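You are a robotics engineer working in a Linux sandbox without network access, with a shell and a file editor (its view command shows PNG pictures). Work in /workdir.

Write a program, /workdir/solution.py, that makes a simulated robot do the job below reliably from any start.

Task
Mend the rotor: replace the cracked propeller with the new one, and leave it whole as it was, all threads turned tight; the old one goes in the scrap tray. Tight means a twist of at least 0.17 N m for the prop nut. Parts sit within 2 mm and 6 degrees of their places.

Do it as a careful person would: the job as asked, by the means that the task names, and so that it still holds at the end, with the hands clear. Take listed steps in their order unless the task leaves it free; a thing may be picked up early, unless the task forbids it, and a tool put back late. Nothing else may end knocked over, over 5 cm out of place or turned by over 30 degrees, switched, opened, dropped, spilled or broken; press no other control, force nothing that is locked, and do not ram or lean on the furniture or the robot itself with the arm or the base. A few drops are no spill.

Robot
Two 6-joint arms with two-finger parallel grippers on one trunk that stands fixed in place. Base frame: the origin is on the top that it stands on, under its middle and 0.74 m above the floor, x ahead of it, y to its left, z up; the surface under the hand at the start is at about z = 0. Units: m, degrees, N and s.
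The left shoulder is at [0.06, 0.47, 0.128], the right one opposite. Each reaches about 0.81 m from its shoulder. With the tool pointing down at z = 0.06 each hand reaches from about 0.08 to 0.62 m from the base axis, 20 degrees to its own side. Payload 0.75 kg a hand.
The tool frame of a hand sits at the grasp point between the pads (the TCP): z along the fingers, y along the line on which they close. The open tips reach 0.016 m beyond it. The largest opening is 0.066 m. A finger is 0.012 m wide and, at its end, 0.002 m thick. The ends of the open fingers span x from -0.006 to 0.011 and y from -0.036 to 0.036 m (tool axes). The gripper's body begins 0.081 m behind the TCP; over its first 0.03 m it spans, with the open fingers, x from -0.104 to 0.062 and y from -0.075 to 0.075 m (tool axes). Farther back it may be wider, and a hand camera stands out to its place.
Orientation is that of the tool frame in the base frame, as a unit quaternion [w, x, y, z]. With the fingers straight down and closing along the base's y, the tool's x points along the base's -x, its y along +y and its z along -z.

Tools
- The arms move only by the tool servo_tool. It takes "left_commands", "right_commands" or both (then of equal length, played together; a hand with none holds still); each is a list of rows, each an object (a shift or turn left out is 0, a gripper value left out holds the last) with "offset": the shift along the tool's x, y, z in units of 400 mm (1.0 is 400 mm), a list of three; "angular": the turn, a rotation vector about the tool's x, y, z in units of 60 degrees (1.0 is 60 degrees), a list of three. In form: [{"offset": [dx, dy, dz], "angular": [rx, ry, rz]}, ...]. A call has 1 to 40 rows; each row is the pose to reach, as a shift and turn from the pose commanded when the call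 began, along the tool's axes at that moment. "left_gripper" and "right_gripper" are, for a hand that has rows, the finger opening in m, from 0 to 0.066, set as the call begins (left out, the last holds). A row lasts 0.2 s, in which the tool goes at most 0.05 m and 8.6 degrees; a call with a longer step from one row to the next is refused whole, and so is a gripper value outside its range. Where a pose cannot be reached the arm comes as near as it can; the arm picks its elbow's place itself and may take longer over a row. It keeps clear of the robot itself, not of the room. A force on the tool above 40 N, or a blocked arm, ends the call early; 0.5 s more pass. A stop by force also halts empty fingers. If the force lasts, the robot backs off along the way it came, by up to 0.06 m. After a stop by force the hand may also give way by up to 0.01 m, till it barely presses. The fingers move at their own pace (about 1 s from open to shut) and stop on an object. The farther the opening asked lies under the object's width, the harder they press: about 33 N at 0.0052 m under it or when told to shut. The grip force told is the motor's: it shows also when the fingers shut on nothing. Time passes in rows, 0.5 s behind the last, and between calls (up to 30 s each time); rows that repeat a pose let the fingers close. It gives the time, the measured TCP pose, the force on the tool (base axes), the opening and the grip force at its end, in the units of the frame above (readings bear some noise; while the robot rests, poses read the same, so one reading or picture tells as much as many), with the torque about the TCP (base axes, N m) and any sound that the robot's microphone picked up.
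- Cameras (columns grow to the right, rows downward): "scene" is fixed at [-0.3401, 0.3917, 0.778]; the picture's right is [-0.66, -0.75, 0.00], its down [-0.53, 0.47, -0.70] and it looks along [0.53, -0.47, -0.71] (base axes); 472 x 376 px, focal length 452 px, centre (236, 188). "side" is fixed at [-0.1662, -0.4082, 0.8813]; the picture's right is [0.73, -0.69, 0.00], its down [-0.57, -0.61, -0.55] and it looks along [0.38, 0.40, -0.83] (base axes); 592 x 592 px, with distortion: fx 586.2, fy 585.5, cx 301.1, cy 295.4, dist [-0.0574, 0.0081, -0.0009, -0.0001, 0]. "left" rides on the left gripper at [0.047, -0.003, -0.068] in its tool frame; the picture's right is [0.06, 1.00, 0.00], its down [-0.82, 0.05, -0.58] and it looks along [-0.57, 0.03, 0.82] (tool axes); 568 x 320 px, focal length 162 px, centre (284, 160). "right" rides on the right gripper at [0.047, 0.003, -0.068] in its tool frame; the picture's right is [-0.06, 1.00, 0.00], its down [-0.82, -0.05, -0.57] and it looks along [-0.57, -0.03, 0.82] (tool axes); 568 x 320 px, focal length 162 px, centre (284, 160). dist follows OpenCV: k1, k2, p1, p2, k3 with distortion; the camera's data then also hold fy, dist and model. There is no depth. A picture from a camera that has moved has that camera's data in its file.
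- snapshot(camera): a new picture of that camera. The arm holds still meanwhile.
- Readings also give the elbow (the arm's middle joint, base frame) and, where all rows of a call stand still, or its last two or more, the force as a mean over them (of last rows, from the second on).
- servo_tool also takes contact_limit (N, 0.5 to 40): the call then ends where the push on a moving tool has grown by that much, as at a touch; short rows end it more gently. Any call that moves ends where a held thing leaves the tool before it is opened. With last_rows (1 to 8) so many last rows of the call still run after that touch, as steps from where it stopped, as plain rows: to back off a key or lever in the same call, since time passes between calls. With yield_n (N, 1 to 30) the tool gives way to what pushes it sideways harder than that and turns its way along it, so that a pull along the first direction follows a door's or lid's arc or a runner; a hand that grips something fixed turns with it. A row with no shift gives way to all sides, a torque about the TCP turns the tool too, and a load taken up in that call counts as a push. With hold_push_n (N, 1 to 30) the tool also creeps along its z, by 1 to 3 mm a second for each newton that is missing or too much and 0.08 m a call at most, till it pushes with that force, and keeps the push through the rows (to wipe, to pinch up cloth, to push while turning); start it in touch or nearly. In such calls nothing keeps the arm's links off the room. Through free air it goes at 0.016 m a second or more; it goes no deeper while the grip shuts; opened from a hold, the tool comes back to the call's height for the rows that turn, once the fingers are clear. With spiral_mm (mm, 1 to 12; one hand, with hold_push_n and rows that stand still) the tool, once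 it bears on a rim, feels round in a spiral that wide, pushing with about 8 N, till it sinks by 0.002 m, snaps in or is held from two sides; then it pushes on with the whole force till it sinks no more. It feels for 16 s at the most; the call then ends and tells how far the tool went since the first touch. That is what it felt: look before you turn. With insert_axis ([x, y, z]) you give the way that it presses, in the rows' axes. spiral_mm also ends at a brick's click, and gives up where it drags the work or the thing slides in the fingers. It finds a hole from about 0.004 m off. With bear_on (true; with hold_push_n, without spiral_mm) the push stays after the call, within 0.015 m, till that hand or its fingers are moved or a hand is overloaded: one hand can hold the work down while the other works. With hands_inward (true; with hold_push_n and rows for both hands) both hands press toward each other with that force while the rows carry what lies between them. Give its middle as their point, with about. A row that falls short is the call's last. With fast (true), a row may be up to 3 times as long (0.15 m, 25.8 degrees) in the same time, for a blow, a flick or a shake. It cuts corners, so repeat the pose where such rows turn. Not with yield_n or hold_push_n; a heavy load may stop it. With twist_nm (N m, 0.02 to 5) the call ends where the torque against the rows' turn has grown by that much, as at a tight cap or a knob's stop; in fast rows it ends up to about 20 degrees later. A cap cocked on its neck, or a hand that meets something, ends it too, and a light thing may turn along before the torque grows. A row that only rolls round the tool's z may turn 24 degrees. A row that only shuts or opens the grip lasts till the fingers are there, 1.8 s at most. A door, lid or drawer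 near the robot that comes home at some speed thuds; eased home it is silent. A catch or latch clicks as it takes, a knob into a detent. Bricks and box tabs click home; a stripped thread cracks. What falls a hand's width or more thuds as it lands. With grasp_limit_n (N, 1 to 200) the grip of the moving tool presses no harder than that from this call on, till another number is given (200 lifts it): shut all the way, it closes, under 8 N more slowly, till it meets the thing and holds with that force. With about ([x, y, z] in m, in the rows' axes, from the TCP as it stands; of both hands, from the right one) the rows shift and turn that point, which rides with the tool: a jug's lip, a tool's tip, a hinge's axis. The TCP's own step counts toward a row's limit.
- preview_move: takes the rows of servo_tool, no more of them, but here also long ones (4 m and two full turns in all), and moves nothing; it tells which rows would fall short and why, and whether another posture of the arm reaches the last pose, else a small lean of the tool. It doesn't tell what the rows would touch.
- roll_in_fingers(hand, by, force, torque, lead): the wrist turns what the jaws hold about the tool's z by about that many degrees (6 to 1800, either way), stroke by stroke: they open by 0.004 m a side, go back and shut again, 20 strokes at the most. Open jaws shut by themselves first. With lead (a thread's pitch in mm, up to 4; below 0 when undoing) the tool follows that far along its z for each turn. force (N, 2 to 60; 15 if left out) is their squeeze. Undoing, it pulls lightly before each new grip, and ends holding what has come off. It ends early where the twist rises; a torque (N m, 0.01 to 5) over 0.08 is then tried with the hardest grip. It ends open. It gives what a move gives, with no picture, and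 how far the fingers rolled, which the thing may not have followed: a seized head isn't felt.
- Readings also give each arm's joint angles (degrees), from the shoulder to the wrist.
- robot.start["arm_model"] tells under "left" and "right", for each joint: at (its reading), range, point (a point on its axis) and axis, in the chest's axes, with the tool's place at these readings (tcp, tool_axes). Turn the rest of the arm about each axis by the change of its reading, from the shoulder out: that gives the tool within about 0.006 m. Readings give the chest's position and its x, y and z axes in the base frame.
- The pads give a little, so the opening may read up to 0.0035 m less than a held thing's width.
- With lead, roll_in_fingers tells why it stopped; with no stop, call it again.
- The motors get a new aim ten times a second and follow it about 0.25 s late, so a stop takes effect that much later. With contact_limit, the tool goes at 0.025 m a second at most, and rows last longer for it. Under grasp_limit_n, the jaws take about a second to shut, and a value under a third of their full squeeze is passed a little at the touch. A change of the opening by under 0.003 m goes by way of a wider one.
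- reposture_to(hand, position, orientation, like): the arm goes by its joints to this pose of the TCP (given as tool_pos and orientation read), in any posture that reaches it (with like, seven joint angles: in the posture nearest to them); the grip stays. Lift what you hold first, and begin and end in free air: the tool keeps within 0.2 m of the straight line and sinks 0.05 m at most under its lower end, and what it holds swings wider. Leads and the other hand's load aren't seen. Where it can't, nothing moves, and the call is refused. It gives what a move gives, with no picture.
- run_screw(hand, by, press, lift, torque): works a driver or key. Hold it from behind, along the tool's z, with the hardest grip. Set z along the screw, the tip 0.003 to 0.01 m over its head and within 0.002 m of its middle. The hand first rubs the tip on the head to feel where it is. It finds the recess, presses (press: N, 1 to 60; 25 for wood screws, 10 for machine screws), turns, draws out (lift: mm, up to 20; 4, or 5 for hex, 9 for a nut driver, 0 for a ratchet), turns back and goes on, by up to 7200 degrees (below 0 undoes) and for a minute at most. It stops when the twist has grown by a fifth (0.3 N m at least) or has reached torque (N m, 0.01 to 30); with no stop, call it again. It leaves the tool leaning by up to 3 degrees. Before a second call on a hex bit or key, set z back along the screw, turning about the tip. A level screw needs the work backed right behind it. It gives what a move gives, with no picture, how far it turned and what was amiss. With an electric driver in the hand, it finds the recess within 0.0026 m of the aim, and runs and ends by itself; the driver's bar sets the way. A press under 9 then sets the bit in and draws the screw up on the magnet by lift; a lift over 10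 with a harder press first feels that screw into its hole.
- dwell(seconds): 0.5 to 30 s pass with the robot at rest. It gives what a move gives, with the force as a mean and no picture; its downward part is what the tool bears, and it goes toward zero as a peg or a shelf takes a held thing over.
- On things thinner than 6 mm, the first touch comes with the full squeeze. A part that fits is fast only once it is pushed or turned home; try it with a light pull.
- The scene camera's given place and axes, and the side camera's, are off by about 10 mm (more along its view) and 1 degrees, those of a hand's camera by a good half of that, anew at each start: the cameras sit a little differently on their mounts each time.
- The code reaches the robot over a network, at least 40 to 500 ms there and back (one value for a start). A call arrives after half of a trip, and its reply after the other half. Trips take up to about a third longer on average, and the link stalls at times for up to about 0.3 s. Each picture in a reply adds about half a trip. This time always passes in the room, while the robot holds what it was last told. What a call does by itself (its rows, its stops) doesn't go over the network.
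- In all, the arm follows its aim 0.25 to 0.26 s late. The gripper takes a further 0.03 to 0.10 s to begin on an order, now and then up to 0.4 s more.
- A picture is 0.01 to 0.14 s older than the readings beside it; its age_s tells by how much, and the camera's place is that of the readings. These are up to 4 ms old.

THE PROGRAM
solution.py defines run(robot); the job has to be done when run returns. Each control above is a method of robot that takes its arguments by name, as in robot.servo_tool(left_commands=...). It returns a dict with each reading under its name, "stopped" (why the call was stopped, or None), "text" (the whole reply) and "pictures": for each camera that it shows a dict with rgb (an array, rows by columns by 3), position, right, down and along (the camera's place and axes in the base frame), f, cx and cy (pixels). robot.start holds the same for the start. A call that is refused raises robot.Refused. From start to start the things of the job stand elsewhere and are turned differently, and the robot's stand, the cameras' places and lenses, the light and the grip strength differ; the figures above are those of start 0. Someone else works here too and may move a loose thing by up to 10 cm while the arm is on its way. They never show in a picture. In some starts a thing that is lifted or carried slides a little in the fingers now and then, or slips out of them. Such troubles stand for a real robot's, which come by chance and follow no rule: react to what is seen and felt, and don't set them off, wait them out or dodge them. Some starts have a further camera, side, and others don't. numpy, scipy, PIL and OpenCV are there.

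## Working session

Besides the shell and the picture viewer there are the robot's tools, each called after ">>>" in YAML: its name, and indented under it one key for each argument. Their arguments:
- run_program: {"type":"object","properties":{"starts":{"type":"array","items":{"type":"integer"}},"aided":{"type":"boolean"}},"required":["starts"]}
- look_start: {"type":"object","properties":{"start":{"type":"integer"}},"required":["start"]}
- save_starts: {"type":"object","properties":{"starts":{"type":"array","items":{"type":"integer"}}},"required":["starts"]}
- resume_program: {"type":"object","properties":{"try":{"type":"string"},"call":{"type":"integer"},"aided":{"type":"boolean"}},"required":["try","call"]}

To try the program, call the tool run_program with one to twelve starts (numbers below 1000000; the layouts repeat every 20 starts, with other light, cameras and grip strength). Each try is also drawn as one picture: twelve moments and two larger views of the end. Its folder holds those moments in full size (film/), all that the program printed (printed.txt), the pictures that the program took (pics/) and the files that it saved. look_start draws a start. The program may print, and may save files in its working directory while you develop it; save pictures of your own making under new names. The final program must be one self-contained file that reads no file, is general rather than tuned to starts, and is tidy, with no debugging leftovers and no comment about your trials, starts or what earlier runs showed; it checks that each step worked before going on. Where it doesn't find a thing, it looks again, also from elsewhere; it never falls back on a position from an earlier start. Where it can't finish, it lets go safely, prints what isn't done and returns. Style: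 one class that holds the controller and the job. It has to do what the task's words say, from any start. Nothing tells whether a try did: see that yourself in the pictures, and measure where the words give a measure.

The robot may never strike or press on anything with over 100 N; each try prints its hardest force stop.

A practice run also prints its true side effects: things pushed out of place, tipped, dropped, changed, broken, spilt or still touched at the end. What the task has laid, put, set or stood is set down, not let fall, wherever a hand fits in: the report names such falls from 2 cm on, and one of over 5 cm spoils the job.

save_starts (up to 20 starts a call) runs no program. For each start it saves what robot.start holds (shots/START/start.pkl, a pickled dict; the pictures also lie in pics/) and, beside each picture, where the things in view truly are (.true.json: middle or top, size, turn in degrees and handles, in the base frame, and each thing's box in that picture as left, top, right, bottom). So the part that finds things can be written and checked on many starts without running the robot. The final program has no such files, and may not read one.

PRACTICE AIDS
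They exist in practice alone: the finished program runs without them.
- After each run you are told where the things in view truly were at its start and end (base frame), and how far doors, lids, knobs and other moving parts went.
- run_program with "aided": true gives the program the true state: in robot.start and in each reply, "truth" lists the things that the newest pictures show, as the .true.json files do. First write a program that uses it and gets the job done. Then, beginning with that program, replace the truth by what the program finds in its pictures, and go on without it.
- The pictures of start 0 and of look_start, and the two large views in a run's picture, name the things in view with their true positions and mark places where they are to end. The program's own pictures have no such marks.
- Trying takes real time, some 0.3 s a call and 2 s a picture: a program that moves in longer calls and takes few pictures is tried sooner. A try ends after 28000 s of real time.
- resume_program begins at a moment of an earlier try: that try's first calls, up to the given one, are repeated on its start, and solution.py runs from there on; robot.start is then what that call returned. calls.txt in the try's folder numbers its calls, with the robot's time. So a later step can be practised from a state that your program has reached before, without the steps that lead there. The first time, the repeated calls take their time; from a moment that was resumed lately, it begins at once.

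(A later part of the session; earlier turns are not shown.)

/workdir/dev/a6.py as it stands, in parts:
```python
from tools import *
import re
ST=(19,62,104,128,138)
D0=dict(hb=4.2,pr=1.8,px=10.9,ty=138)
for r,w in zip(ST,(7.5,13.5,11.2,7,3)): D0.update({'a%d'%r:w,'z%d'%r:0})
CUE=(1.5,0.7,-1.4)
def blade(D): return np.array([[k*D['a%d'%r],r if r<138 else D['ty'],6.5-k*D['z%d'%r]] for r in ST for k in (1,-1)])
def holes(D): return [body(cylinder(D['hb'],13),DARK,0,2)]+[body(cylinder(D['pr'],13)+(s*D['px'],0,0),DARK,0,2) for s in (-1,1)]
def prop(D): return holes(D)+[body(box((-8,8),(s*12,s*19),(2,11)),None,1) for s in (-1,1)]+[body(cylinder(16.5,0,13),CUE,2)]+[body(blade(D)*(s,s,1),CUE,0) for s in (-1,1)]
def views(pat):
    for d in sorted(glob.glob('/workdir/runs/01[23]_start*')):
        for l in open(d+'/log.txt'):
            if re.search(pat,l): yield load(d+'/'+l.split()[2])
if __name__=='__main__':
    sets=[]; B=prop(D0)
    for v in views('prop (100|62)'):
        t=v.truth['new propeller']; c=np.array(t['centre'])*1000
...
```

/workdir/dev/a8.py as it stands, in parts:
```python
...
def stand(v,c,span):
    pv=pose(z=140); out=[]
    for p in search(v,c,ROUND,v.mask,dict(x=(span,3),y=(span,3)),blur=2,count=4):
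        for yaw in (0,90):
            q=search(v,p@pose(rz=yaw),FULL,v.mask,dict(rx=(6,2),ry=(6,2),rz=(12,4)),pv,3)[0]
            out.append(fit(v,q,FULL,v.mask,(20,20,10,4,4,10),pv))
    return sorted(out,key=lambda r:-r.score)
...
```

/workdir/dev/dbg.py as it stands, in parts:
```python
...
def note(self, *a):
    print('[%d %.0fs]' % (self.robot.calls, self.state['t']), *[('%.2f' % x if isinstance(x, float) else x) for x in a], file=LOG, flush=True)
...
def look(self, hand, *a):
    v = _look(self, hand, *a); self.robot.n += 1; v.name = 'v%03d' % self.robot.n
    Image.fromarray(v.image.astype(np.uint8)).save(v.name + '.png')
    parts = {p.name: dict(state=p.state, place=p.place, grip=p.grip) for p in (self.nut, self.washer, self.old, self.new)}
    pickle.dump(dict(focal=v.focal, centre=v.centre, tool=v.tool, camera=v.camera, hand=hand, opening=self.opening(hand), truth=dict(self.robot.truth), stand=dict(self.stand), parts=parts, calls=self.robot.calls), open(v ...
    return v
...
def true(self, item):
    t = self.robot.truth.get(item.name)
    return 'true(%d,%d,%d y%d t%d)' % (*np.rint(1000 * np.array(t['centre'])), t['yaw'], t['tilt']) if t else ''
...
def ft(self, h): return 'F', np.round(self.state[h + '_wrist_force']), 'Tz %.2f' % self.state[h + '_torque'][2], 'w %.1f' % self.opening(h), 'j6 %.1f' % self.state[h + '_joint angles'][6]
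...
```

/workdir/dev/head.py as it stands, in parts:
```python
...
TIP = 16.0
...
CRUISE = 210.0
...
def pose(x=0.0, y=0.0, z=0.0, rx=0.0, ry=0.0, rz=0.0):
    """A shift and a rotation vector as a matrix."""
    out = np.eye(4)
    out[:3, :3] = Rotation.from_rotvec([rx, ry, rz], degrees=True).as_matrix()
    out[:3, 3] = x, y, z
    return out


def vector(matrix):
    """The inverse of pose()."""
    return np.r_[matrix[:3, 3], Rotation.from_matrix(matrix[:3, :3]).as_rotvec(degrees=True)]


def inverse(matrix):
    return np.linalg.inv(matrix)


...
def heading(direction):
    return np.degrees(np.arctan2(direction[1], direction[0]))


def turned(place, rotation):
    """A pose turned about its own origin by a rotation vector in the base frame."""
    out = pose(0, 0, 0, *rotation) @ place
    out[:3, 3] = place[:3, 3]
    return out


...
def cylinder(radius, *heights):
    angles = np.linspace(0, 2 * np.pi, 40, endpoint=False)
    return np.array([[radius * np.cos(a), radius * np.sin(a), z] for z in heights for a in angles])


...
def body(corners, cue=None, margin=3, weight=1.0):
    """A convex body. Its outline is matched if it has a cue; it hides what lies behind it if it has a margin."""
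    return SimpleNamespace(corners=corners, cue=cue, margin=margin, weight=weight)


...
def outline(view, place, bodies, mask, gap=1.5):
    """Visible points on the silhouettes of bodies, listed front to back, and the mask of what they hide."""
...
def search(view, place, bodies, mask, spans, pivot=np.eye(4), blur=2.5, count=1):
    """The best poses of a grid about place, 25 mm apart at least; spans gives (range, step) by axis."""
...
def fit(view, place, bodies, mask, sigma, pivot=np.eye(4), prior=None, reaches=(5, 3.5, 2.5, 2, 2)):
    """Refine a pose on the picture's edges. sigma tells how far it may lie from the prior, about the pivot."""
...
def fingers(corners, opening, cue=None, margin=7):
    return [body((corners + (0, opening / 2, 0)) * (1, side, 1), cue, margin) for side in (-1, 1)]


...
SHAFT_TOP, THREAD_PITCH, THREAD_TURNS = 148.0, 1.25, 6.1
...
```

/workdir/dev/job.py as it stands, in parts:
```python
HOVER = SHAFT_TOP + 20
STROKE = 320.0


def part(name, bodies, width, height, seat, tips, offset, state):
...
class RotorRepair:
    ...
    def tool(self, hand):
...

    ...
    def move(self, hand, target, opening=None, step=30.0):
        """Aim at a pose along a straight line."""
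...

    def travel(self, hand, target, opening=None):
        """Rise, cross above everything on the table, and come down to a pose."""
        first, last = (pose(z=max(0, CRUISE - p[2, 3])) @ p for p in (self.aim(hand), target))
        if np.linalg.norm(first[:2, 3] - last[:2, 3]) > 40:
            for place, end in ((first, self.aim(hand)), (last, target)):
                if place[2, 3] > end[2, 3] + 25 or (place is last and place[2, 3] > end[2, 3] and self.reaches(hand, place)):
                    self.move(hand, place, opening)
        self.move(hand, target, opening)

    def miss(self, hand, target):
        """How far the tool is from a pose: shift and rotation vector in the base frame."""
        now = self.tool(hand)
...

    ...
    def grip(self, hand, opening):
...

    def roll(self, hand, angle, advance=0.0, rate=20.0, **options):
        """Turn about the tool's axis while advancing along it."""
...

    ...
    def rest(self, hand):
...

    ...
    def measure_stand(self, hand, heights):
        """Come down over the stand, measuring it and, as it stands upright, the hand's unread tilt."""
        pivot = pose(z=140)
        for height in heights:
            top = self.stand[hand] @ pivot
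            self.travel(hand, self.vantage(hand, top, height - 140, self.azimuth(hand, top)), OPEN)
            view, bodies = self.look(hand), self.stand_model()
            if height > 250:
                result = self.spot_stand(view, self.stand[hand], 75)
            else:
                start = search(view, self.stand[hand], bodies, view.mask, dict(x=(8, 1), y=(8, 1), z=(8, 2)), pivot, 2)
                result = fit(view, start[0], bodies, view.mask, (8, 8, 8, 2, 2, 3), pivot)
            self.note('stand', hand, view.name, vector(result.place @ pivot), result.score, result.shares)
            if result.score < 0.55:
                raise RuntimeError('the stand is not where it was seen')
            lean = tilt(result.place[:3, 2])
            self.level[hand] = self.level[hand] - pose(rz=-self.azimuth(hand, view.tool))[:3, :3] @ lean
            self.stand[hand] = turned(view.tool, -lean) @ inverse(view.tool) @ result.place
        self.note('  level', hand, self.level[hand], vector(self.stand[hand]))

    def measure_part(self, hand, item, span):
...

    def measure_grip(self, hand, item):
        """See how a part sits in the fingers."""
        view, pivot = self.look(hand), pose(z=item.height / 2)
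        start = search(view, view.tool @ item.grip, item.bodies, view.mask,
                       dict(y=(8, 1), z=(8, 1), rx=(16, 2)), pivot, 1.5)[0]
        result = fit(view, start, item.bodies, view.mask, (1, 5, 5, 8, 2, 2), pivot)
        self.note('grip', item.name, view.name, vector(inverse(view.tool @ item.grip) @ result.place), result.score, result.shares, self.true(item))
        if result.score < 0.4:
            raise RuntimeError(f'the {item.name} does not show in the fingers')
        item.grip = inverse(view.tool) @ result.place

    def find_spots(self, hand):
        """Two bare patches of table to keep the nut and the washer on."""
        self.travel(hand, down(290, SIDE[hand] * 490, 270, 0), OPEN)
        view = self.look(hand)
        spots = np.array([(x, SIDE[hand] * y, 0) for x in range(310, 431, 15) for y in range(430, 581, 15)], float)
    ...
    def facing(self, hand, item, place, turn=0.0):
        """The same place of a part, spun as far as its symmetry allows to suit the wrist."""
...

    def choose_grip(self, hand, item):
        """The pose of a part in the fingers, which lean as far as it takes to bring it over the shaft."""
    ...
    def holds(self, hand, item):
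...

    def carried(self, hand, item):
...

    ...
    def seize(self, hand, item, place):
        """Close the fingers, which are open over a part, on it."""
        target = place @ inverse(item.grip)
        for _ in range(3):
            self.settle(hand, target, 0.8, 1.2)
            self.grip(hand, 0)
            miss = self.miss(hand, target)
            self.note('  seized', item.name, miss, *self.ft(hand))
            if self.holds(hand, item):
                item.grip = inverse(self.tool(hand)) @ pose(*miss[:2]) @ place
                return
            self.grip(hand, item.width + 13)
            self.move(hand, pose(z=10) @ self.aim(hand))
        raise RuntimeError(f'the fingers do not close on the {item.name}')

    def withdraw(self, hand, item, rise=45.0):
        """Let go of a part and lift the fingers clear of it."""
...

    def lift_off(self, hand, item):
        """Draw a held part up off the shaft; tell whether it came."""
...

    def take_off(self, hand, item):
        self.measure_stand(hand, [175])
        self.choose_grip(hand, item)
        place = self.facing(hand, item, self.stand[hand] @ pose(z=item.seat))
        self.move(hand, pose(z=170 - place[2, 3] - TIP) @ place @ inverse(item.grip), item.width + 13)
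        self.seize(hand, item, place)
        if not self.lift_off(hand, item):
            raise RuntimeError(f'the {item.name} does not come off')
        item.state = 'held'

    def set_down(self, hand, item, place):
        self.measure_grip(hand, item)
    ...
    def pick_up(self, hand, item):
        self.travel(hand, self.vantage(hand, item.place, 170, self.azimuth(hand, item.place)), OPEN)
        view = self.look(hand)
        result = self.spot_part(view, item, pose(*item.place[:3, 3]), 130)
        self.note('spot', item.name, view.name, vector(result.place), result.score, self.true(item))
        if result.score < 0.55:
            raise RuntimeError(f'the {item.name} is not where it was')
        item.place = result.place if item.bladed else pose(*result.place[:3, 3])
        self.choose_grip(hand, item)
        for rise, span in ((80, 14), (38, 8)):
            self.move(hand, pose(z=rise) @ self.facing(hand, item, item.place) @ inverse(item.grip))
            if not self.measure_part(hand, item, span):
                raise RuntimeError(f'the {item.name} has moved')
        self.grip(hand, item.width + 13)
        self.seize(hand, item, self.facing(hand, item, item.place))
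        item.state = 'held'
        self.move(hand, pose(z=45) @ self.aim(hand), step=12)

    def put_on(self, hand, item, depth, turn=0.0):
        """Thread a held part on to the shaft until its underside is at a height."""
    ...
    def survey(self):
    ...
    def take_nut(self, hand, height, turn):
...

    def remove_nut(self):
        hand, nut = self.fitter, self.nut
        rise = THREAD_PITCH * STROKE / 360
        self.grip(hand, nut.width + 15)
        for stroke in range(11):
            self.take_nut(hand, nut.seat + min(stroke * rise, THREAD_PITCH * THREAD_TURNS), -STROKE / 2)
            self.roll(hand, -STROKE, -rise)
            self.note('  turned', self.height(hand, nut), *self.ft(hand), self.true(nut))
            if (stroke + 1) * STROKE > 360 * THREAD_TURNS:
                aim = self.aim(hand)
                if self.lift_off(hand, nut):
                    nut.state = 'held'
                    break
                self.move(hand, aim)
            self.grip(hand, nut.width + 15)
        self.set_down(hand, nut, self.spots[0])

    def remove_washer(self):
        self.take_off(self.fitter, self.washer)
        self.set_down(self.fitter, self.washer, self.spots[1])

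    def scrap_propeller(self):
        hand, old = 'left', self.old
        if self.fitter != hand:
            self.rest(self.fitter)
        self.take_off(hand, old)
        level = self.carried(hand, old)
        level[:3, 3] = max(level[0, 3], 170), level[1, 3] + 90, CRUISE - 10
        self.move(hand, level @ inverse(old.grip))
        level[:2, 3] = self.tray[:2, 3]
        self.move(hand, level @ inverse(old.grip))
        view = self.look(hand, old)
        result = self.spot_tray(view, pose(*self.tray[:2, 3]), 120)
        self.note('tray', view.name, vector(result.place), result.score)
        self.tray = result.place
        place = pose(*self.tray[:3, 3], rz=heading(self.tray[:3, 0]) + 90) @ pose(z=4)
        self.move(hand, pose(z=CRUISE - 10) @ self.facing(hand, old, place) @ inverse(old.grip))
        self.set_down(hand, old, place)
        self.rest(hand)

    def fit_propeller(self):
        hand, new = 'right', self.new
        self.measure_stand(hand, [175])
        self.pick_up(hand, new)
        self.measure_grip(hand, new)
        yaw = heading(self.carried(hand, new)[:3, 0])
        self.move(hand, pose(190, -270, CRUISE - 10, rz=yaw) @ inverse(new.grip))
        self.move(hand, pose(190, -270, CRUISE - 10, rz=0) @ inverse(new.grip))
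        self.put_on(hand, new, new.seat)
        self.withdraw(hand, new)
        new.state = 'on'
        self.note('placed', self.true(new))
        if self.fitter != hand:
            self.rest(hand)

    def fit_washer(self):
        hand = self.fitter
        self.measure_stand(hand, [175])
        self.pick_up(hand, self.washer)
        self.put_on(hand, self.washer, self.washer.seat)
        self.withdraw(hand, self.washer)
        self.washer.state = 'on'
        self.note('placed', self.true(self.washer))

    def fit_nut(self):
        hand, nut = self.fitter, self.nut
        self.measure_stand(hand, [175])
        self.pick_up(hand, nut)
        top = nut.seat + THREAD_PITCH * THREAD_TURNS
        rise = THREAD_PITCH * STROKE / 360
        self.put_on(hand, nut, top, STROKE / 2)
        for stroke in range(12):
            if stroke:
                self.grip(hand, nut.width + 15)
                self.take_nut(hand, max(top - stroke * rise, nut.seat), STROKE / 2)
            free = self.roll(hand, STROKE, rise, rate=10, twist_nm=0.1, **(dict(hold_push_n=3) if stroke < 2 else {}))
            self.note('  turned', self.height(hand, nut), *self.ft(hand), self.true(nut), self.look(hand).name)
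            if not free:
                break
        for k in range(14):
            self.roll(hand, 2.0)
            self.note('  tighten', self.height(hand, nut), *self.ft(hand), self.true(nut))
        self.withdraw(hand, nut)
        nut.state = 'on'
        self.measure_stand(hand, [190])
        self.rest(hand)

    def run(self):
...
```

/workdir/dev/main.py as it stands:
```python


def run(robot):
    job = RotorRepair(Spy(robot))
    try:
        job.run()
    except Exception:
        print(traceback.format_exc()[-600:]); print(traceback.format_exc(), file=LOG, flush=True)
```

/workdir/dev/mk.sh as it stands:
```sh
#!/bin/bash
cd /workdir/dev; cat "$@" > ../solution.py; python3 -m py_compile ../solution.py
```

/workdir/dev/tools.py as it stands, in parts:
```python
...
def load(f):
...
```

```bash
cd /workdir/dev; python3 - <<'EOF'
import re
s=open('job.py').read()
def sub(name,new):
    global s
    m=re.search(r'(    @staticmethod\n)?    def %s\(.*?(?=\n    (def |@static|# ---)|\Z)'%name,s,re.S)
    s=s[:m.start()]+new.strip('\n')+'\n'+s[m.end():]
open('edit.py','w').write('''import re
class Src:
    def __init__(s,f='/workdir/dev/job.py'): s.f=f; s.s=open(f).read()
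    def span(s,name):
        m=re.search(r'(    @staticmethod\\n)?    def %s\\(.*?(?=\\n    (def |@static|# ---)|\\Z)'%name,s.s,re.S); return m.start(),m.end()
    def sub(s,name,new):
        a,b=s.span(name); s.s=s.s[:a]+(new.strip('\\n')+'\\n' if new.strip() else '')+s.s[b+(0 if new.strip() else 1):]
    def rep(s,a,b):
        assert s.s.count(a)==1,(s.s.count(a),a); s.s=s.s.replace(a,b)
    def save(s): open(s.f,'w').write(s.s)
''')
EOF
python3 - <<'EOF'
import sys; sys.path.insert(0,'/workdir/dev')
from edit import Src
S=Src()
S.sub('travel','''
    def travel(self, hand, target, opening=None):
        """Rise, cross above everything on the table, and come down to a pose."""
        start = self.aim(hand)
        if np.linalg.norm(start[:2, 3] - target[:2, 3]) > 60:
            for end in (start, target):
                if end[2, 3] < CRUISE - 5:
                    self.move(hand, pose(z=CRUISE - end[2, 3]) @ end, opening)
        self.move(hand, target, opening)
''')
S.rep('''            self.stand[hand] = turned(view.tool, -lean) @ inverse(view.tool) @ result.place
        self.note('  level', hand, self.level[hand], vector(self.stand[hand]))
''','''            upright = turned(view.tool, -lean) @ inverse(view.tool)
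            self.stand[hand], view.camera = upright @ result.place, upright @ view.camera
        self.note('  level', hand, self.level[hand], vector(self.stand[hand]))
        return view

    def inspect(self, hand, item):
        """Look whether a part is on the shaft, and note its place there; return its height, if so."""
        view = self.measure_stand(hand, [178])
        bodies, pivot = item.bodies[1:], pose(z=item.height)
        mask = outline(view, self.stand[hand], [body(cylinder(4, SHAFT_TOP - 8, SHAFT_TOP))], view.mask).mask
        span = (SHAFT_TOP - item.seat) / 2
        spans = dict(z=(span + 1, 0.5), rz=(90, 2)) if item.bladed else dict(z=(span + 1, 0.5))
        start = search(view, self.stand[hand] @ pose(z=item.seat + span), bodies, mask, spans, pivot, 1.5)[0]
        result = fit(view, start, bodies, mask, (0.2, 0.2, 3, 0.5, 0.5, 3), pivot)
        found = vector(inverse(self.stand[hand]) @ result.place)
        self.note('inspect', item.name, view.name, found, result.score, result.shares, self.true(item))
        if result.score < 0.55:
            item.state = 'loose'
            return None
        item.state, item.place = 'on', self.stand[hand] @ pose(z=found[2], rz=found[5])
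        return found[2]
''')
S.sub('measure_grip','''
    def measure_grip(self, hand, item):
        """See how a part sits in the fingers."""
        view, pivot = self.look(hand), pose(z=item.height / 2)
        expected = view.tool @ item.grip
        result = fit(view, expected, item.bodies, view.mask, (1, 3, 3, 4, 2, 2), pivot)
        if result.score < 0.8:
            start = search(view, expected, item.bodies, view.mask, dict(y=(9, 1), z=(9, 1), rx=(30, 2)), pivot, 1.5)[0]
            slid = fit(view, start, item.bodies, view.mask, (1, 5, 5, 8, 2, 2), pivot)
            result = slid if slid.score > result.score + 0.05 else result
        self.note('grip', item.name, view.name, vector(inverse(expected) @ result.place), result.score, result.shares, self.true(item))
        if result.score < 0.4:
            raise RuntimeError(f'the {item.name} does not show in the fingers')
        item.grip = inverse(view.tool) @ result.place
''')
S.sub('take_off','''
    def take_off(self, hand, item):
        if self.inspect(hand, item) is None:
            return
        self.choose_grip(hand, item)
        place = self.facing(hand, item, item.place)
        self.move(hand, pose(z=170 - place[2, 3] - TIP) @ place @ inverse(item.grip), item.width + 13)
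        self.seize(hand, item, place)
        if not self.lift_off(hand, item):
            raise RuntimeError(f'the {item.name} does not come off')
''')
S.rep('''                item.grip = inverse(self.tool(hand)) @ pose(*miss[:2]) @ place
''','''                item.grip, item.state = inverse(self.tool(hand)) @ pose(*miss[:2]) @ place, 'held'
''')
S.rep('''        item.state = 'held'
        self.move(hand, pose(z=45)''','''        self.move(hand, pose(z=45)''')
S.sub('remove_nut','''
    def remove_nut(self, hand, nut):
        if nut.state == 'on':
            height, rise = self.inspect(hand, nut), THREAD_PITCH * STROKE / 360
            self.grip(hand, nut.width + 15)
            for stroke in range(11):
                self.take_nut(hand, min(height, THREAD_TOP), -STROKE / 2)
                self.roll(hand, -STROKE, -rise)
                height += rise
                self.note('  turned', self.height(hand, nut), *self.ft(hand), self.true(nut))
                if height > THREAD_TOP:
                    aim = self.aim(hand)
                    if self.lift_off(hand, nut):
                        break
                    self.move(hand, aim)
                self.grip(hand, nut.width + 15)
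        if nut.state == 'held':
            self.set_down(hand, nut, self.spots[0])
''')
S.sub('remove_washer','''
    def remove_washer(self, hand, washer):
        if washer.state == 'on':
            self.take_off(hand, washer)
        if washer.state == 'held':
            self.set_down(hand, washer, self.spots[1])
''')
S.rep('''    def scrap_propeller(self):
        hand, old = 'left', self.old
        if self.fitter != hand:
            self.rest(self.fitter)
        self.take_off(hand, old)
''','''    def scrap_propeller(self, hand, old):
        if old.state == 'on':
            self.take_off(hand, old)
        if old.state == 'loose':
            self.pick_up(hand, old)
''')
S.rep('''        self.set_down(hand, old, place)
        self.rest(hand)
''','''        self.set_down(hand, old, place)
''')
S.sub('fit_propeller','''
    def fit_propeller(self, hand, new):
        self.measure_stand(hand, [178])
        self.pick_up(hand, new)
        self.measure_grip(hand, new)
        yaw = heading(self.carried(hand, new)[:3, 0])
        self.move(hand, pose(190, -270, CRUISE - 10, rz=yaw) @ inverse(new.grip))
        self.move(hand, pose(190, -270, CRUISE - 10, rz=0) @ inverse(new.grip))
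        self.put_on(hand, new, new.seat)
        self.withdraw(hand, new)
        new.state = 'on'
        self.inspect(hand, new)
''')
S.sub('fit_washer','''
    def fit_washer(self, hand, washer):
        self.measure_stand(hand, [178])
        self.pick_up(hand, washer)
        self.put_on(hand, washer, washer.seat)
        self.withdraw(hand, washer)
        washer.state = 'on'
        self.inspect(hand, washer)
''')
S.rep('''    def fit_nut(self):
        hand, nut = self.fitter, self.nut
''','''    def fit_nut(self, hand, nut):
''')
S.rep('''        self.measure_stand(hand, [190])
        self.rest(hand)
''','''        self.inspect(hand, nut)
''')
S.sub('run','''
    def recover(self, hand, item):
        """After a mishap, get the hand clear and find out where its part is."""
        if item.state != 'held':
            self.move(hand, pose(z=40) @ self.tool(hand), item.width + 15)
            return
        place = self.carried(hand, item)
        near = np.linalg.norm(place[:2, 3] - self.stand[hand][:2, 3]) < 25
        if self.holds(hand, item) and not (near and self.height(hand, item) < SHAFT_TOP - 3):
            self.move(hand, pose(z=30) @ self.tool(hand))
            return
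        item.state, item.place = 'loose', pose(*place[:2, 3])
        self.withdraw(hand, item, 30)
        if near:
            self.inspect(hand, item)

    def run(self):
        self.survey()
        steps = ((self.remove_nut, self.fitter, self.nut), (self.remove_washer, self.fitter, self.washer),
                 (self.scrap_propeller, 'left', self.old), (self.fit_propeller, 'right', self.new),
                 (self.fit_washer, self.fitter, self.washer), (self.fit_nut, self.fitter, self.nut))
        busy = self.fitter
        for step, hand, item in steps:
            if busy != hand:
                self.rest(busy)
            busy = hand
            for attempt in range(3):
                self.note('=====', step.__name__)
                try:
                    step(hand, item)
                    break
                except RuntimeError as error:
                    self.note('MISHAP', error, vector(self.tool(hand)), self.true(item))
                    self.recover(hand, item)
            else:
                raise RuntimeError('gave up')
        self.rest(busy)
''')
S.rep("STROKE = 320.0\n","STROKE = 320.0\nTHREAD_TOP = 134 + THREAD_PITCH * THREAD_TURNS\n")
S.save()
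EOF
./mk.sh head.py job.py dbg.py main.py
```

```text
(no output)
```

>>> run_program:
  starts: [0,1]
  aided: true

```text
start 0: the program ran to its end; ended at 383 s after 273 calls; force stops 0; side effects: rotor washer on the floor; picture: runs/016_start0/film.png
truly, at the start (base frame, m): new propeller middle [0.142, -0.246, 0.007], turned -161.0 degrees; prop washer middle [0.2, 0.01, 0.13], turned -90.0 degrees; prop nut middle [0.2, 0.01, 0.144], turned -90.0 degrees; cracked propeller middle [0.2, 0.01, 0.119], turned -90.0 degrees; scrap tray top [0.255, 0.26, 0.004], turned -90.0 degrees; leaflet middle [0.494, -0.093, 0.133], turned -84.0 degrees; scrap tray middle [0.255, 0.26, 0.014], turned -90.0 degrees; peg board middle [0.23, -0.23, 0.008], turned -90.0 degrees
truly, at the end (base frame, m): new propeller middle [0.2, 0.01, 0.119], turned -90.0 degrees; prop washer middle [-0.309, -1.868, -0.724], turned -103.0 degrees; prop nut middle [0.31, -0.423, 0.01], turned 17.0 degrees; cracked propeller middle [0.255, 0.257, 0.011], turned -1.0 degrees; scrap tray top [0.255, 0.26, 0.004], turned -90.0 degrees; scrap tray middle [0.255, 0.26, 0.014], turned -90.0 degrees; peg board middle [0.23, -0.23, 0.008], turned -90.0 degrees; leaflet middle [0.494, -0.093, 0.133], turned -84.0 degrees
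Traceback (most recent call last):
  File "solution.py", line 865, in run
    job.run()
    ~~~~~~~^^
  File "solution.py", line 818, in run
    raise RuntimeError('gave up')
RuntimeError: gave up

start 1: the program ran to its end; ended at 239 s after 173 calls; force stops 0; side effects: none; picture: runs/016_start1/film.png
truly, at the start (base frame, m): new propeller middle [0.215, -0.311, 0.012], turned -57.0 degrees; prop washer middle [0.25, 0.01, 0.13], turned -90.0 degrees; prop nut middle [0.25, 0.01, 0.144], turned -90.0 degrees; cracked propeller middle [0.25, 0.01, 0.119], turned -90.0 degrees; scrap tray top [0.305, 0.26, 0.004], turned -90.0 degrees; leaflet middle [0.516, -0.077, 0.133], turned -93.0 degrees; peg board middle [0.254, -0.269, 0.008], turned -65.0 degrees; scrap tray middle [0.305, 0.26, 0.014], turned -90.0 degrees
truly, at the end (base frame, m): new propeller middle [0.215, -0.311, 0.012], turned -57.0 degrees; prop washer middle [0.385, 0.43, 0.005], turned -29.0 degrees; prop nut middle [0.314, 0.429, 0.01], turned -164.0 degrees; cracked propeller middle [0.25, 0.01, 0.119], turned -90.0 degrees; scrap tray top [0.305, 0.26, 0.004], turned -90.0 degrees; leaflet middle [0.516, -0.077, 0.133], turned -93.0 degrees; scrap tray middle [0.305, 0.26, 0.014], turned -90.0 degrees; peg board middle [0.254, -0.269, 0.008], turned -65.0 degrees
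Traceback (most recent call last):
  File "solution.py", line 865, in run
    job.run()
    ~~~~~~~^^
  File "solution.py", line 818, in run
    raise RuntimeError('gave up')
RuntimeError: gave up
```

```bash
cd /workdir; sed -n '/remove_washer/,$p' runs/016_start0/log.txt | grep -v '  level\| lean ' | cut -c1-230 | head -90; echo; sed -n '/scrap_prop/,$p' runs/016_start1/log.txt | grep -v '  level' | cut -c1-230 | head -30
```

```text
[124 193s] ===== remove_washer
[128 200s] stand right v016 [197.68  17.59 134.5   -0.02   0.07   1.37] 0.83 [0.   0.91 0.   0.   0.63 0.88 0.51 0.   0.   0.91 0.   1.   0.   0.99]
[128 200s] inspect prop washer v016 [ -0.23   0.06 124.61   0.02   0.1   -0.22] 0.87 [0.87] true(200,10,130 y-87 t0)
[140 212s]   settle right 2.4/19.3/0.5 2.3/9.0/0.3 0.7/3.4/0.3 1.1/1.0/0.1 1.2/0.8/0.1 1.1/0.1/0.2 0.7/-2.2/0.3 0.8/-2.4/0.3 0.8/-2.3/0.4 0.7/-2.0/0.2 0.6/-1.3/0.1 0.4/-0.1/0.2
[141 213s]   seized prop washer [ 0.58  0.32  0.1  -0.96  0.86 -0.12] F [-2. -3.  0.] Tz 0.01 w 29.9 j6 1.3
[146 218s]   settle right 0.0/-43.4/0.5 0.3/-35.0/0.1 0.5/-26.6/0.2 0.7/-20.4/0.4 0.6/-12.0/0.1 0.8/-5.3/0.2
[146 218s] lifted prop washer 162.69 F [-3. -8. -5.] Tz 0.01 w 29.9 j6 1.1 true(201,9,168 y-87 t1)
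[147 218s] grip prop washer v017 [-0.16 -0.53 -1.04  1.36 -0.72  0.16] 0.89 [0.83 0.91] true(201,9,169 y-87 t1)
[152 227s]   settle right 1.4/24.3/1.4 1.1/11.5/0.5 0.9/2.9/0.2
[153 232s] pressed prop washer [ 385.59 -430.72    0.98    0.93   -0.9   -83.16] F [-0. -0.  6.] Tz -0.02 w 29.9 j6 3.6
[158 237s]   settle right 0.0/-45.0/1.2 5.8/-44.5/0.5 4.0/-37.9/1.3 0.9/-28.9/0.4 0.4/-18.7/0.4
[158 237s] released true(385,-431,5 y-159 t0)
[160 241s] ===== scrap_propeller
[163 246s] stand left v018 [196.34   4.4  140.65   0.09  -0.2    0.71] 0.84 [0.   0.   0.   0.84 0.49 0.99 0.   0.   0.91 0.   1.   0.   0.98]
[163 246s] inspect cracked propeller v018 [  0.07   0.1  111.89  -0.11  -0.14   0.07] 0.76 [1.   1.   0.   0.   0.83 0.49 0.99] true(200,10,119 y-90 t0)
[175 258s]   settle left 1.8/44.0/0.6 1.0/36.0/0.4 1.1/23.7/0.2 0.1/12.0/0.3 0.6/5.5/0.3 1.7/2.5/0.3 0.9/-1.3/0.2 0.3/-1.7/0.1 0.6/-2.2/0.1 0.7/-2.5/0.2 1.7/-2.5/0.4 0.6/0.8/0.2
[176 259s]   seized cracked propeller [-0.16  0.36  0.86 -0.37 -0.04  0.03] F [-2.  4.  1.] Tz -0.03 w 31.8 j6 -15.7
[183 266s]   settle left 0.0/-56.1/1.2 0.2/-51.4/1.0 0.3/-43.8/0.2 0.2/-36.2/0.1 0.3/-29.1/0.1 0.2/-22.9/0.1 0.5/-14.4/0.2 0.2/-6.8/0.2
[183 266s] lifted cracked propeller 161.27 F [-3. 13. -6.] Tz -0.02 w 31.8 j6 -15.7 true(200,10,168 y-90 t1)
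[186 269s] tray v019 [252.91 253.84  -1.16   0.18   0.03   0.21] 0.95
[188 273s] grip cracked propeller v020 [ 0.02  0.11 -1.9   0.25 -0.32  0.03] 0.77 [0.76 1.   1.   0.   0.   0.29 0.   0.9 ] true(257,257,205 y-1 t1)
[191 278s]   settle left 1.2/29.6/0.3 1.3/16.8/0.5 0.9/4.8/0.2
[192 282s] pressed cracked propeller [253.29 251.98   8.22  -0.24  -1.36 -89.77] F [ 1. -0.  7.] Tz 0.01 w 31.9 j6 47.7
[197 288s]   settle left 0.0/-45.0/1.2 7.7/-45.2/1.0 2.9/-38.7/1.2 0.5/-30.2/0.5 0.5/-20.4/0.3
[197 288s] released true(255,257,11 y-1 t0)
[199 292s] ===== fit_propeller
[202 297s] stand right v021 [197.81  17.6  133.98   0.1    0.01   0.93] 0.99 [0.   0.   0.   0.98 0.   1.   0.   0.99]
[206 302s] spot new propeller v022 [ 143.86 -240.72   -2.84    0.99   -2.98  110.4 ] 0.88 true(142,-246,7 y-161 t3)
[208 305s] part new propeller v023 [ 143.2  -241.37   -2.23   -0.71   -2.97  110.78] 0.86 [1.   1.   1.   0.   0.   0.84 0.71 0.96] true(142,-246,7 y-161 t3)
[210 307s] part new propeller v024 [ 142.28 -241.3    -1.56   -1.27   -2.15  111.17] 0.87 [1.   1.   1.   0.   0.   0.8  0.72 0.99] true(142,-246,7 y-161 t3)
[216 313s]   settle right 2.8/35.4/0.9 1.5/25.7/0.4 0.5/13.9/0.2 1.7/3.7/0.6 0.7/1.8/0.5 0.6/0.3/0.6
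[217 314s]   seized new propeller [-0.42 -0.78  0.06  0.86 -0.16  0.01] F [0. 1. 4.] Tz -0.03 w 31.8 j6 58.2
[219 316s] grip new propeller v025 [-0.12  0.01 -0.14 -0.05 -0.08  0.01] 0.67 [0.81 1.   0.88 0.   0.   0.5  0.98 0.48] true(140,-252,41 y-161 t2)
[224 325s] grip new propeller v026 [-0.07 -0.54  0.77 -0.32  0.24  0.03] 0.70 [0.78 1.   0.88 0.   0.   0.53 0.96 0.57] true(202,9,168 y-90 t2)
[229 330s]   UNSETTLED right 1.9/10.8/0.5 1.1/3.9/0.4 0.7/-1.4/0.4 0.9/-3.9/0.6 0.9/-4.0/0.5 1.0/-5.0/0.4
[230 330s]   over [ -1.16  -0.52 147.06  -1.47   0.5    0.11] true(199,10,153 y-90 t1) v027
[232 335s]   pushed [ -0.36  -1.25 112.58  -0.33   0.16   0.15] F [3. 8. 7.] Tz -0.01 w 31.8 j6 -15.5 true(200,10,119 y-90 t0) v028
[236 340s]   settle right 0.0/-45.0/1.2 2.0/-34.1/0.1 1.4/-22.7/0.2 1.3/-12.9/0.3
[238 341s] stand right v029 [197.19  17.68 133.75  -0.08  -0.38   0.94] 0.88 [0.   0.   0.   0.8  0.96 0.68 0.   0.   0.91 0.   0.96 0.   1.  ]
[238 341s] inspect new propeller v029 [ -0.09  -0.23 112.21  -0.06   0.12  -0.02] 0.85 [1.   1.   0.   0.   0.86 0.96 0.68] true(200,10,119 y-90 t0)
[238 341s] ===== fit_washer
[240 343s] stand right v030 [196.84  17.61 133.66  -0.03   0.05   0.77] 0.88 [0.   0.   0.   0.75 0.94 0.7  0.   0.   0.94 0.   0.96 0.   1.  ]
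[244 350s] spot prop washer v031 [ 388.77 -429.07   -6.47    0.3    -0.13   -0.33] 1.00 true(385,-431,5 y-159 t0)
[246 352s] part prop washer v032 [ 387.04 -429.95   -2.41    0.04   -0.01   -0.01] 0.99 [0.95 1.  ] true(385,-431,5 y-159 t0)
[248 353s] part prop washer v033 [ 386.69 -429.84   -1.13    0.13   -0.04   -0.01] 1.00 [1. 1.] true(385,-431,5 y-159 t0)
[253 359s]   settle right 2.5/40.5/1.7 1.2/27.3/0.9 1.7/14.6/0.4 0.5/4.5/0.5 0.8/0.7/0.3
[254 360s]   seized prop washer [-0.26 -0.39  0.53 -0.32 -1.12  0.09] F [1. 0. 6.] Tz 0.01 w 30.2 j6 6.2
   [257] TEXT heard: thud | stopped in row 17 (right hand): the held thing left the tool; the commanded pose is now the measured one
[257 368s] MISHAP stopped in row 17 (right hand): the held thing left the tool; the commanded pose is now the measured one [ 195.9    15.5   208.7  -107.5   142.83    0.44] true(104,-293,28 y-155 t124)
   [258] TEXT heard: thud
   [259] TEXT heard: thud, thud
[261 373s]   settle right 0.0/-30.0/1.2 1.2/-28.3/1.3 0.9/-19.7/0.6 0.8/-7.1/0.2
[263 374s] stand right v034 [197.82  17.95 134.17  -0.11   0.15   0.91] 0.87 [0.   0.   0.   0.74 0.88 0.76 0.   0.   0.9  0.   1.   0.   0.98]
[263 374s] inspect prop washer v034 [  0.02  -0.   133.65  -0.    -0.     0.01] 0.05 [0.05] true(-275,-1724,-724 y77 t90)
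[263 374s] ===== fit_washer
[265 375s] stand right v035 [197.55  18.14 133.98   0.04   0.12   0.91] 0.86 [0.   0.   0.   0.71 0.88 0.74 0.   0.   0.92 0.   0.96 0.   0.99]
[267 377s] spot prop washer v036 [226.01  85.81 -14.01  -0.07  -0.51  -0.96] 0.42 true(-309,-1868,-724 y-103 t90)
[267 377s] MISHAP the prop washer is not where it was [ 197.4    11.9   171.1   108.35 -143.61    0.06] true(-309,-1868,-724 y-103 t90)
[268 379s] ===== fit_washer
[270 380s] stand right v037 [197.64  18.52 135.38   0.1    0.02   0.84] 0.88 [0.   0.   0.   0.78 0.9  0.77 0.   0.   0.89 0.   1.   0.   0.99]
[272 381s] spot prop washer v038 [224.77  85.14  -9.98  -0.33   0.16  -2.09] 0.42 true(-309,-1868,-724 y-103 t90)
[272 381s] MISHAP the prop washer is not where it was [ 197.2    11.4   171.    108.05 -143.63    0.21] true(-309,-1868,-724 y-103 t90)
Traceback (most recent call last):
  File "solution.py", line 865, in run
    job.run()
    ~~~~~~~^^
  File "solution.py", line 818, in run
    raise RuntimeError('gave up')
RuntimeError: gave up


[129 195s] ===== scrap_propeller
[133 201s] stand left v018 [251.92  11.07 136.76   0.06   0.08   2.65] 0.88 [0.   0.   0.   0.78 0.63 0.98 0.   0.   0.9  0.   1.   0.   1.  ]
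[133 201s] inspect cracked propeller v018 [  0.02  -0.04 112.12  -0.02  -0.14   0.02] 0.83 [1.   1.   0.   0.   0.79 0.62 0.98] true(250,10,119 y-90 t0)
[133 201s] lean cracked propeller 0
[139 207s]   settle left 1.3/37.5/0.5 1.9/30.3/0.6 0.5/17.7/0.2 0.7/5.8/0.3 0.8/2.7/0.1 0.8/1.0/0.2
[140 208s]   seized cracked propeller [ 0.29 -0.54 -0.88  0.56  0.34  0.07] F [ 2. -3.  8.] Tz -0.03 w 32.0 j6 -19.2
[147 214s]   UNSETTLED left 0.0/-55.9/1.2 0.7/-54.8/0.7 0.7/-48.5/0.2 0.4/-41.2/0.6 0.6/-38.2/0.6 0.5/-34.4/0.6 0.7/-30.3/0.6 0.7/-28.5/0.6
[147 214s] lifted cracked propeller 139.62 F [-0. -0. -7.] Tz -0.03 w 32.0 j6 -19.4 true(250,10,146 y-90 t2)
[147 214s] MISHAP the cracked propeller does not come off [ 251.7     7.3   155.9  -122.75 -128.56   -1.51] true(250,10,146 y-90 t2)
[148 215s]   UNSETTLED left 0.0/-30.0/0.3
[150 216s] stand left v019 [251.99  11.05 136.38   0.09  -0.11   2.66] 0.72 [0.   0.   0.   0.6  0.   0.74 0.   0.81]
[150 216s] inspect cracked propeller v019 [  0.33  -0.   112.37   0.01  -0.27  -0.32] 0.83 [1.   1.   0.   0.   0.85 0.56 0.99] true(250,10,119 y-90 t0)
[150 216s] ===== scrap_propeller
[152 218s] stand left v020 [252.3   11.2  136.86  -0.11   0.25   2.25] 0.86 [0.   0.   0.   0.86 0.57 0.97 0.   0.   0.85 0.   1.   0.   0.99]
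[152 218s] inspect cracked propeller v020 [  0.06   0.01 111.92   0.14  -0.22   0.04] 0.82 [1.   1.   0.   0.   0.86 0.56 0.97] true(250,10,119 y-90 t0)
[152 218s] lean cracked propeller 0
[155 222s]   UNSETTLED left 1.8/27.0/1.2 1.3/14.2/0.5 1.9/1.3/0.3
[156 223s]   seized cracked propeller [-0.78 -1.33  0.42  1.31  0.46 -0.19] F [ 3. -7. -0.] Tz 0.02 w 31.9 j6 -19.9
[156 223s]   UNSETTLED left 0.0/-56.1/1.0
[156 223s] lifted cracked propeller 111.92 F [ 3. -7. -0.] Tz 0.02 w 31.9 j6 -19.9 true(250,10,119 y-90 t0)
[156 223s] MISHAP the cracked propeller does not come off [ 251.7     6.9   129.7  -124.08 -128.69   -0.98] true(250,10,119 y-90 t0)
[157 225s]   UNSETTLED left 0.0/-30.0/0.6
[159 226s] stand left v021 [251.78  11.05 136.21  -0.01  -0.24   2.59] 0.71 [0.   0.   0.   0.58 0.   0.75 0.   0.8 ]
[159 226s] inspect cracked propeller v021 [ -0.05  -0.04 112.14   0.07  -0.2    0.19] 0.82 [1.   1.   0.   0.   0.84 0.56 0.97] true(250,10,119 y-90 t0)
[159 226s] ===== scrap_propeller
[161 227s] stand left v022 [251.82  10.89 136.55   0.27  -0.17   2.75] 0.86 [0.   0.   0.   0.77 0.56 0.95 0.   0.   0.96 0.   1.   0.   1.  ]
[161 227s] inspect cracked propeller v022 [  0.03   0.05 111.9    0.07  -0.22   0.02] 0.81 [1.   1.   0.   0.   0.77 0.56 0.97] true(250,10,119 y-90 t0)
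[161 227s] lean cracked propeller 0
[169 235s]   UNSETTLED left 2.1/29.6/0.9 2.1/22.5/0.3 0.8/6.5/0.5 0.9/0.5/0.3 0.7/-2.3/0.1 0.6/-2.3/0.1 0.7/-2.0/0.1 1.2/-1.6/0.4
[170 236s]   seized cracked propeller [-0.13  1.27 -1.15  1.37  0.71  0.04] F [ 2. -3. -0.] Tz 0.01 w 31.7 j6 -19.0
```

```bash
cd /workdir; grep -n '^25[3-9] ' runs/016_start0/text.txt | cut -c1-250; cat > dev/b2.py <<'EOF'
import json,glob,numpy as np,cv2
S=np.full((4*330,5*380,3),255,np.uint8)
def P(k,p): return (int(k%5*380+190-p[1]*0.3), int(k//5*330+270-p[0]*0.3))
for k in range(20):
    T={}
    for f in glob.glob(f'/workdir/shots/{k}/pics/*.true.json'):
        for t in json.load(open(f))['things']:
            if 'centre' in t: T[t['name']]=t
    n=np.array(T['prop nut']['centre'][:2])*1000; o=[k,n]
    for name,t in T.items():
        c=np.array(t['centre'][:2])*1000; a=np.radians(t['yaw']); u=np.array([np.cos(a),np.sin(a)]); w=np.array([-u[1],u[0]]); s=np.array(t['size'])*500
        pts=[c+i*s[0]*u+j*s[1]*w for i,j in((1,1),(1,-1),(-1,-1),(-1,1))]
        cv2.polylines(S,[np.array([P(k,p) for p in pts])],True,{'leaflet':(0,150,0),'scrap tray':(0,0,255),'new propeller':(0,140,255)}.get(name,(90,90,90)),1)
        if name=='leaflet': o+=[c-n,t['yaw'],round(abs((c-n)@w)-s[1])]
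    cv2.circle(S,P(k,(0,0)),15,(0,0,0),1)
    for y in(470,-470): cv2.circle(S,P(k,(60,y)),30,(0,0,0),1)
    cv2.putText(S,str(k),(k%5*380+5,k//5*330+20),0,0.6,(0,0,0),1); print(*o)
cv2.imwrite('/workdir/pics/m.png',S)
EOF
python3 dev/b2.py
```

```text
253:253 servo_tool {} 358.9 [ 389.  -429.1   18.6] F [ 0. -0.  4.] T [-0.05  0.22 -0.03] w 44.1 []
254:254 servo_tool {'right_gripper': 0.0} 360.0 [ 389.4 -429.9   18.4] F [1. 0. 6.] T [-0.12  0.3   0.01] w 30.2 []
255:255 servo_tool {} 361.5 [ 384.2 -430.2   50.4] F [-0.  0. -5.] T [-0.02 -0.22  0.01] w 29.9 []
256:256 servo_tool {} 363.2 [ 386.7 -434.3  197.8] F [ 1.  1. -5.] T [-0.04 -0.17 -0.01] w 29.9 []
257:257 servo_tool {} 367.8 [195.9  15.5 208.7] F [ 3. 12.  6.] T [-0.2   0.12 -0.02] w 0.0 ['heard: thud', 'stopped in row 17 (right hand): the held thing left the tool; the commanded pose is now the measured one']
258:258 servo_tool {'right_gripper': 0.046} 369.7 [196.5  14.8 207.9] F [2. 7. 2.] T [-0.08 -0.01 -0.04] w 45.4 ['heard: thud']
259:259 servo_tool {} 370.6 [196.9  13.7 209.6] F [-0. -1. -4.] T [ 0.21 -0.11 -0.04] w 45.4 ['heard: thud, thud']
0 [200.  10.] [ 294. -103.] -84.0 185
1 [250.  10.] [266. -87.] -93.0 174
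2 [300. -40.] [ 267. -160.] -77.0 128
3 [200.  10.] [ 334. -111.] -90.0 238
4 [300.  60.] [361.  79.] -91.0 263
5 [200. -40.] [ 323. -185.] -90.0 226
6 [250.  10.] [336. -97.] -91.0 241
7 [200. -40.] [ 267. -120.] -95.0 180
8 [250.  10.] [ 261. -137.] -101.0 186
9 [200.  10.] [ 287. -147.] -89.0 188
10 [300. -40.] [286. -73.] -79.0 170
11 [250.  10.] [ 264. -100.] -101.0 182
12 [300. -40.] [ 339. -119.] -95.0 252
13 [300.  60.] [ 272. -197.] -111.0 228
14 [250.  10.] [357. -28.] -88.0 259
15 [150.  10.] [ 321. -145.] -87.0 216
16 [150.  10.] [ 312. -130.] -93.0 222
17 [100. -90.] [351. -48.] -94.0 257
18 [150.  10.] [315. -66.] -83.0 208
19 [150.  10.] [ 256. -169.] -98.0 181
```

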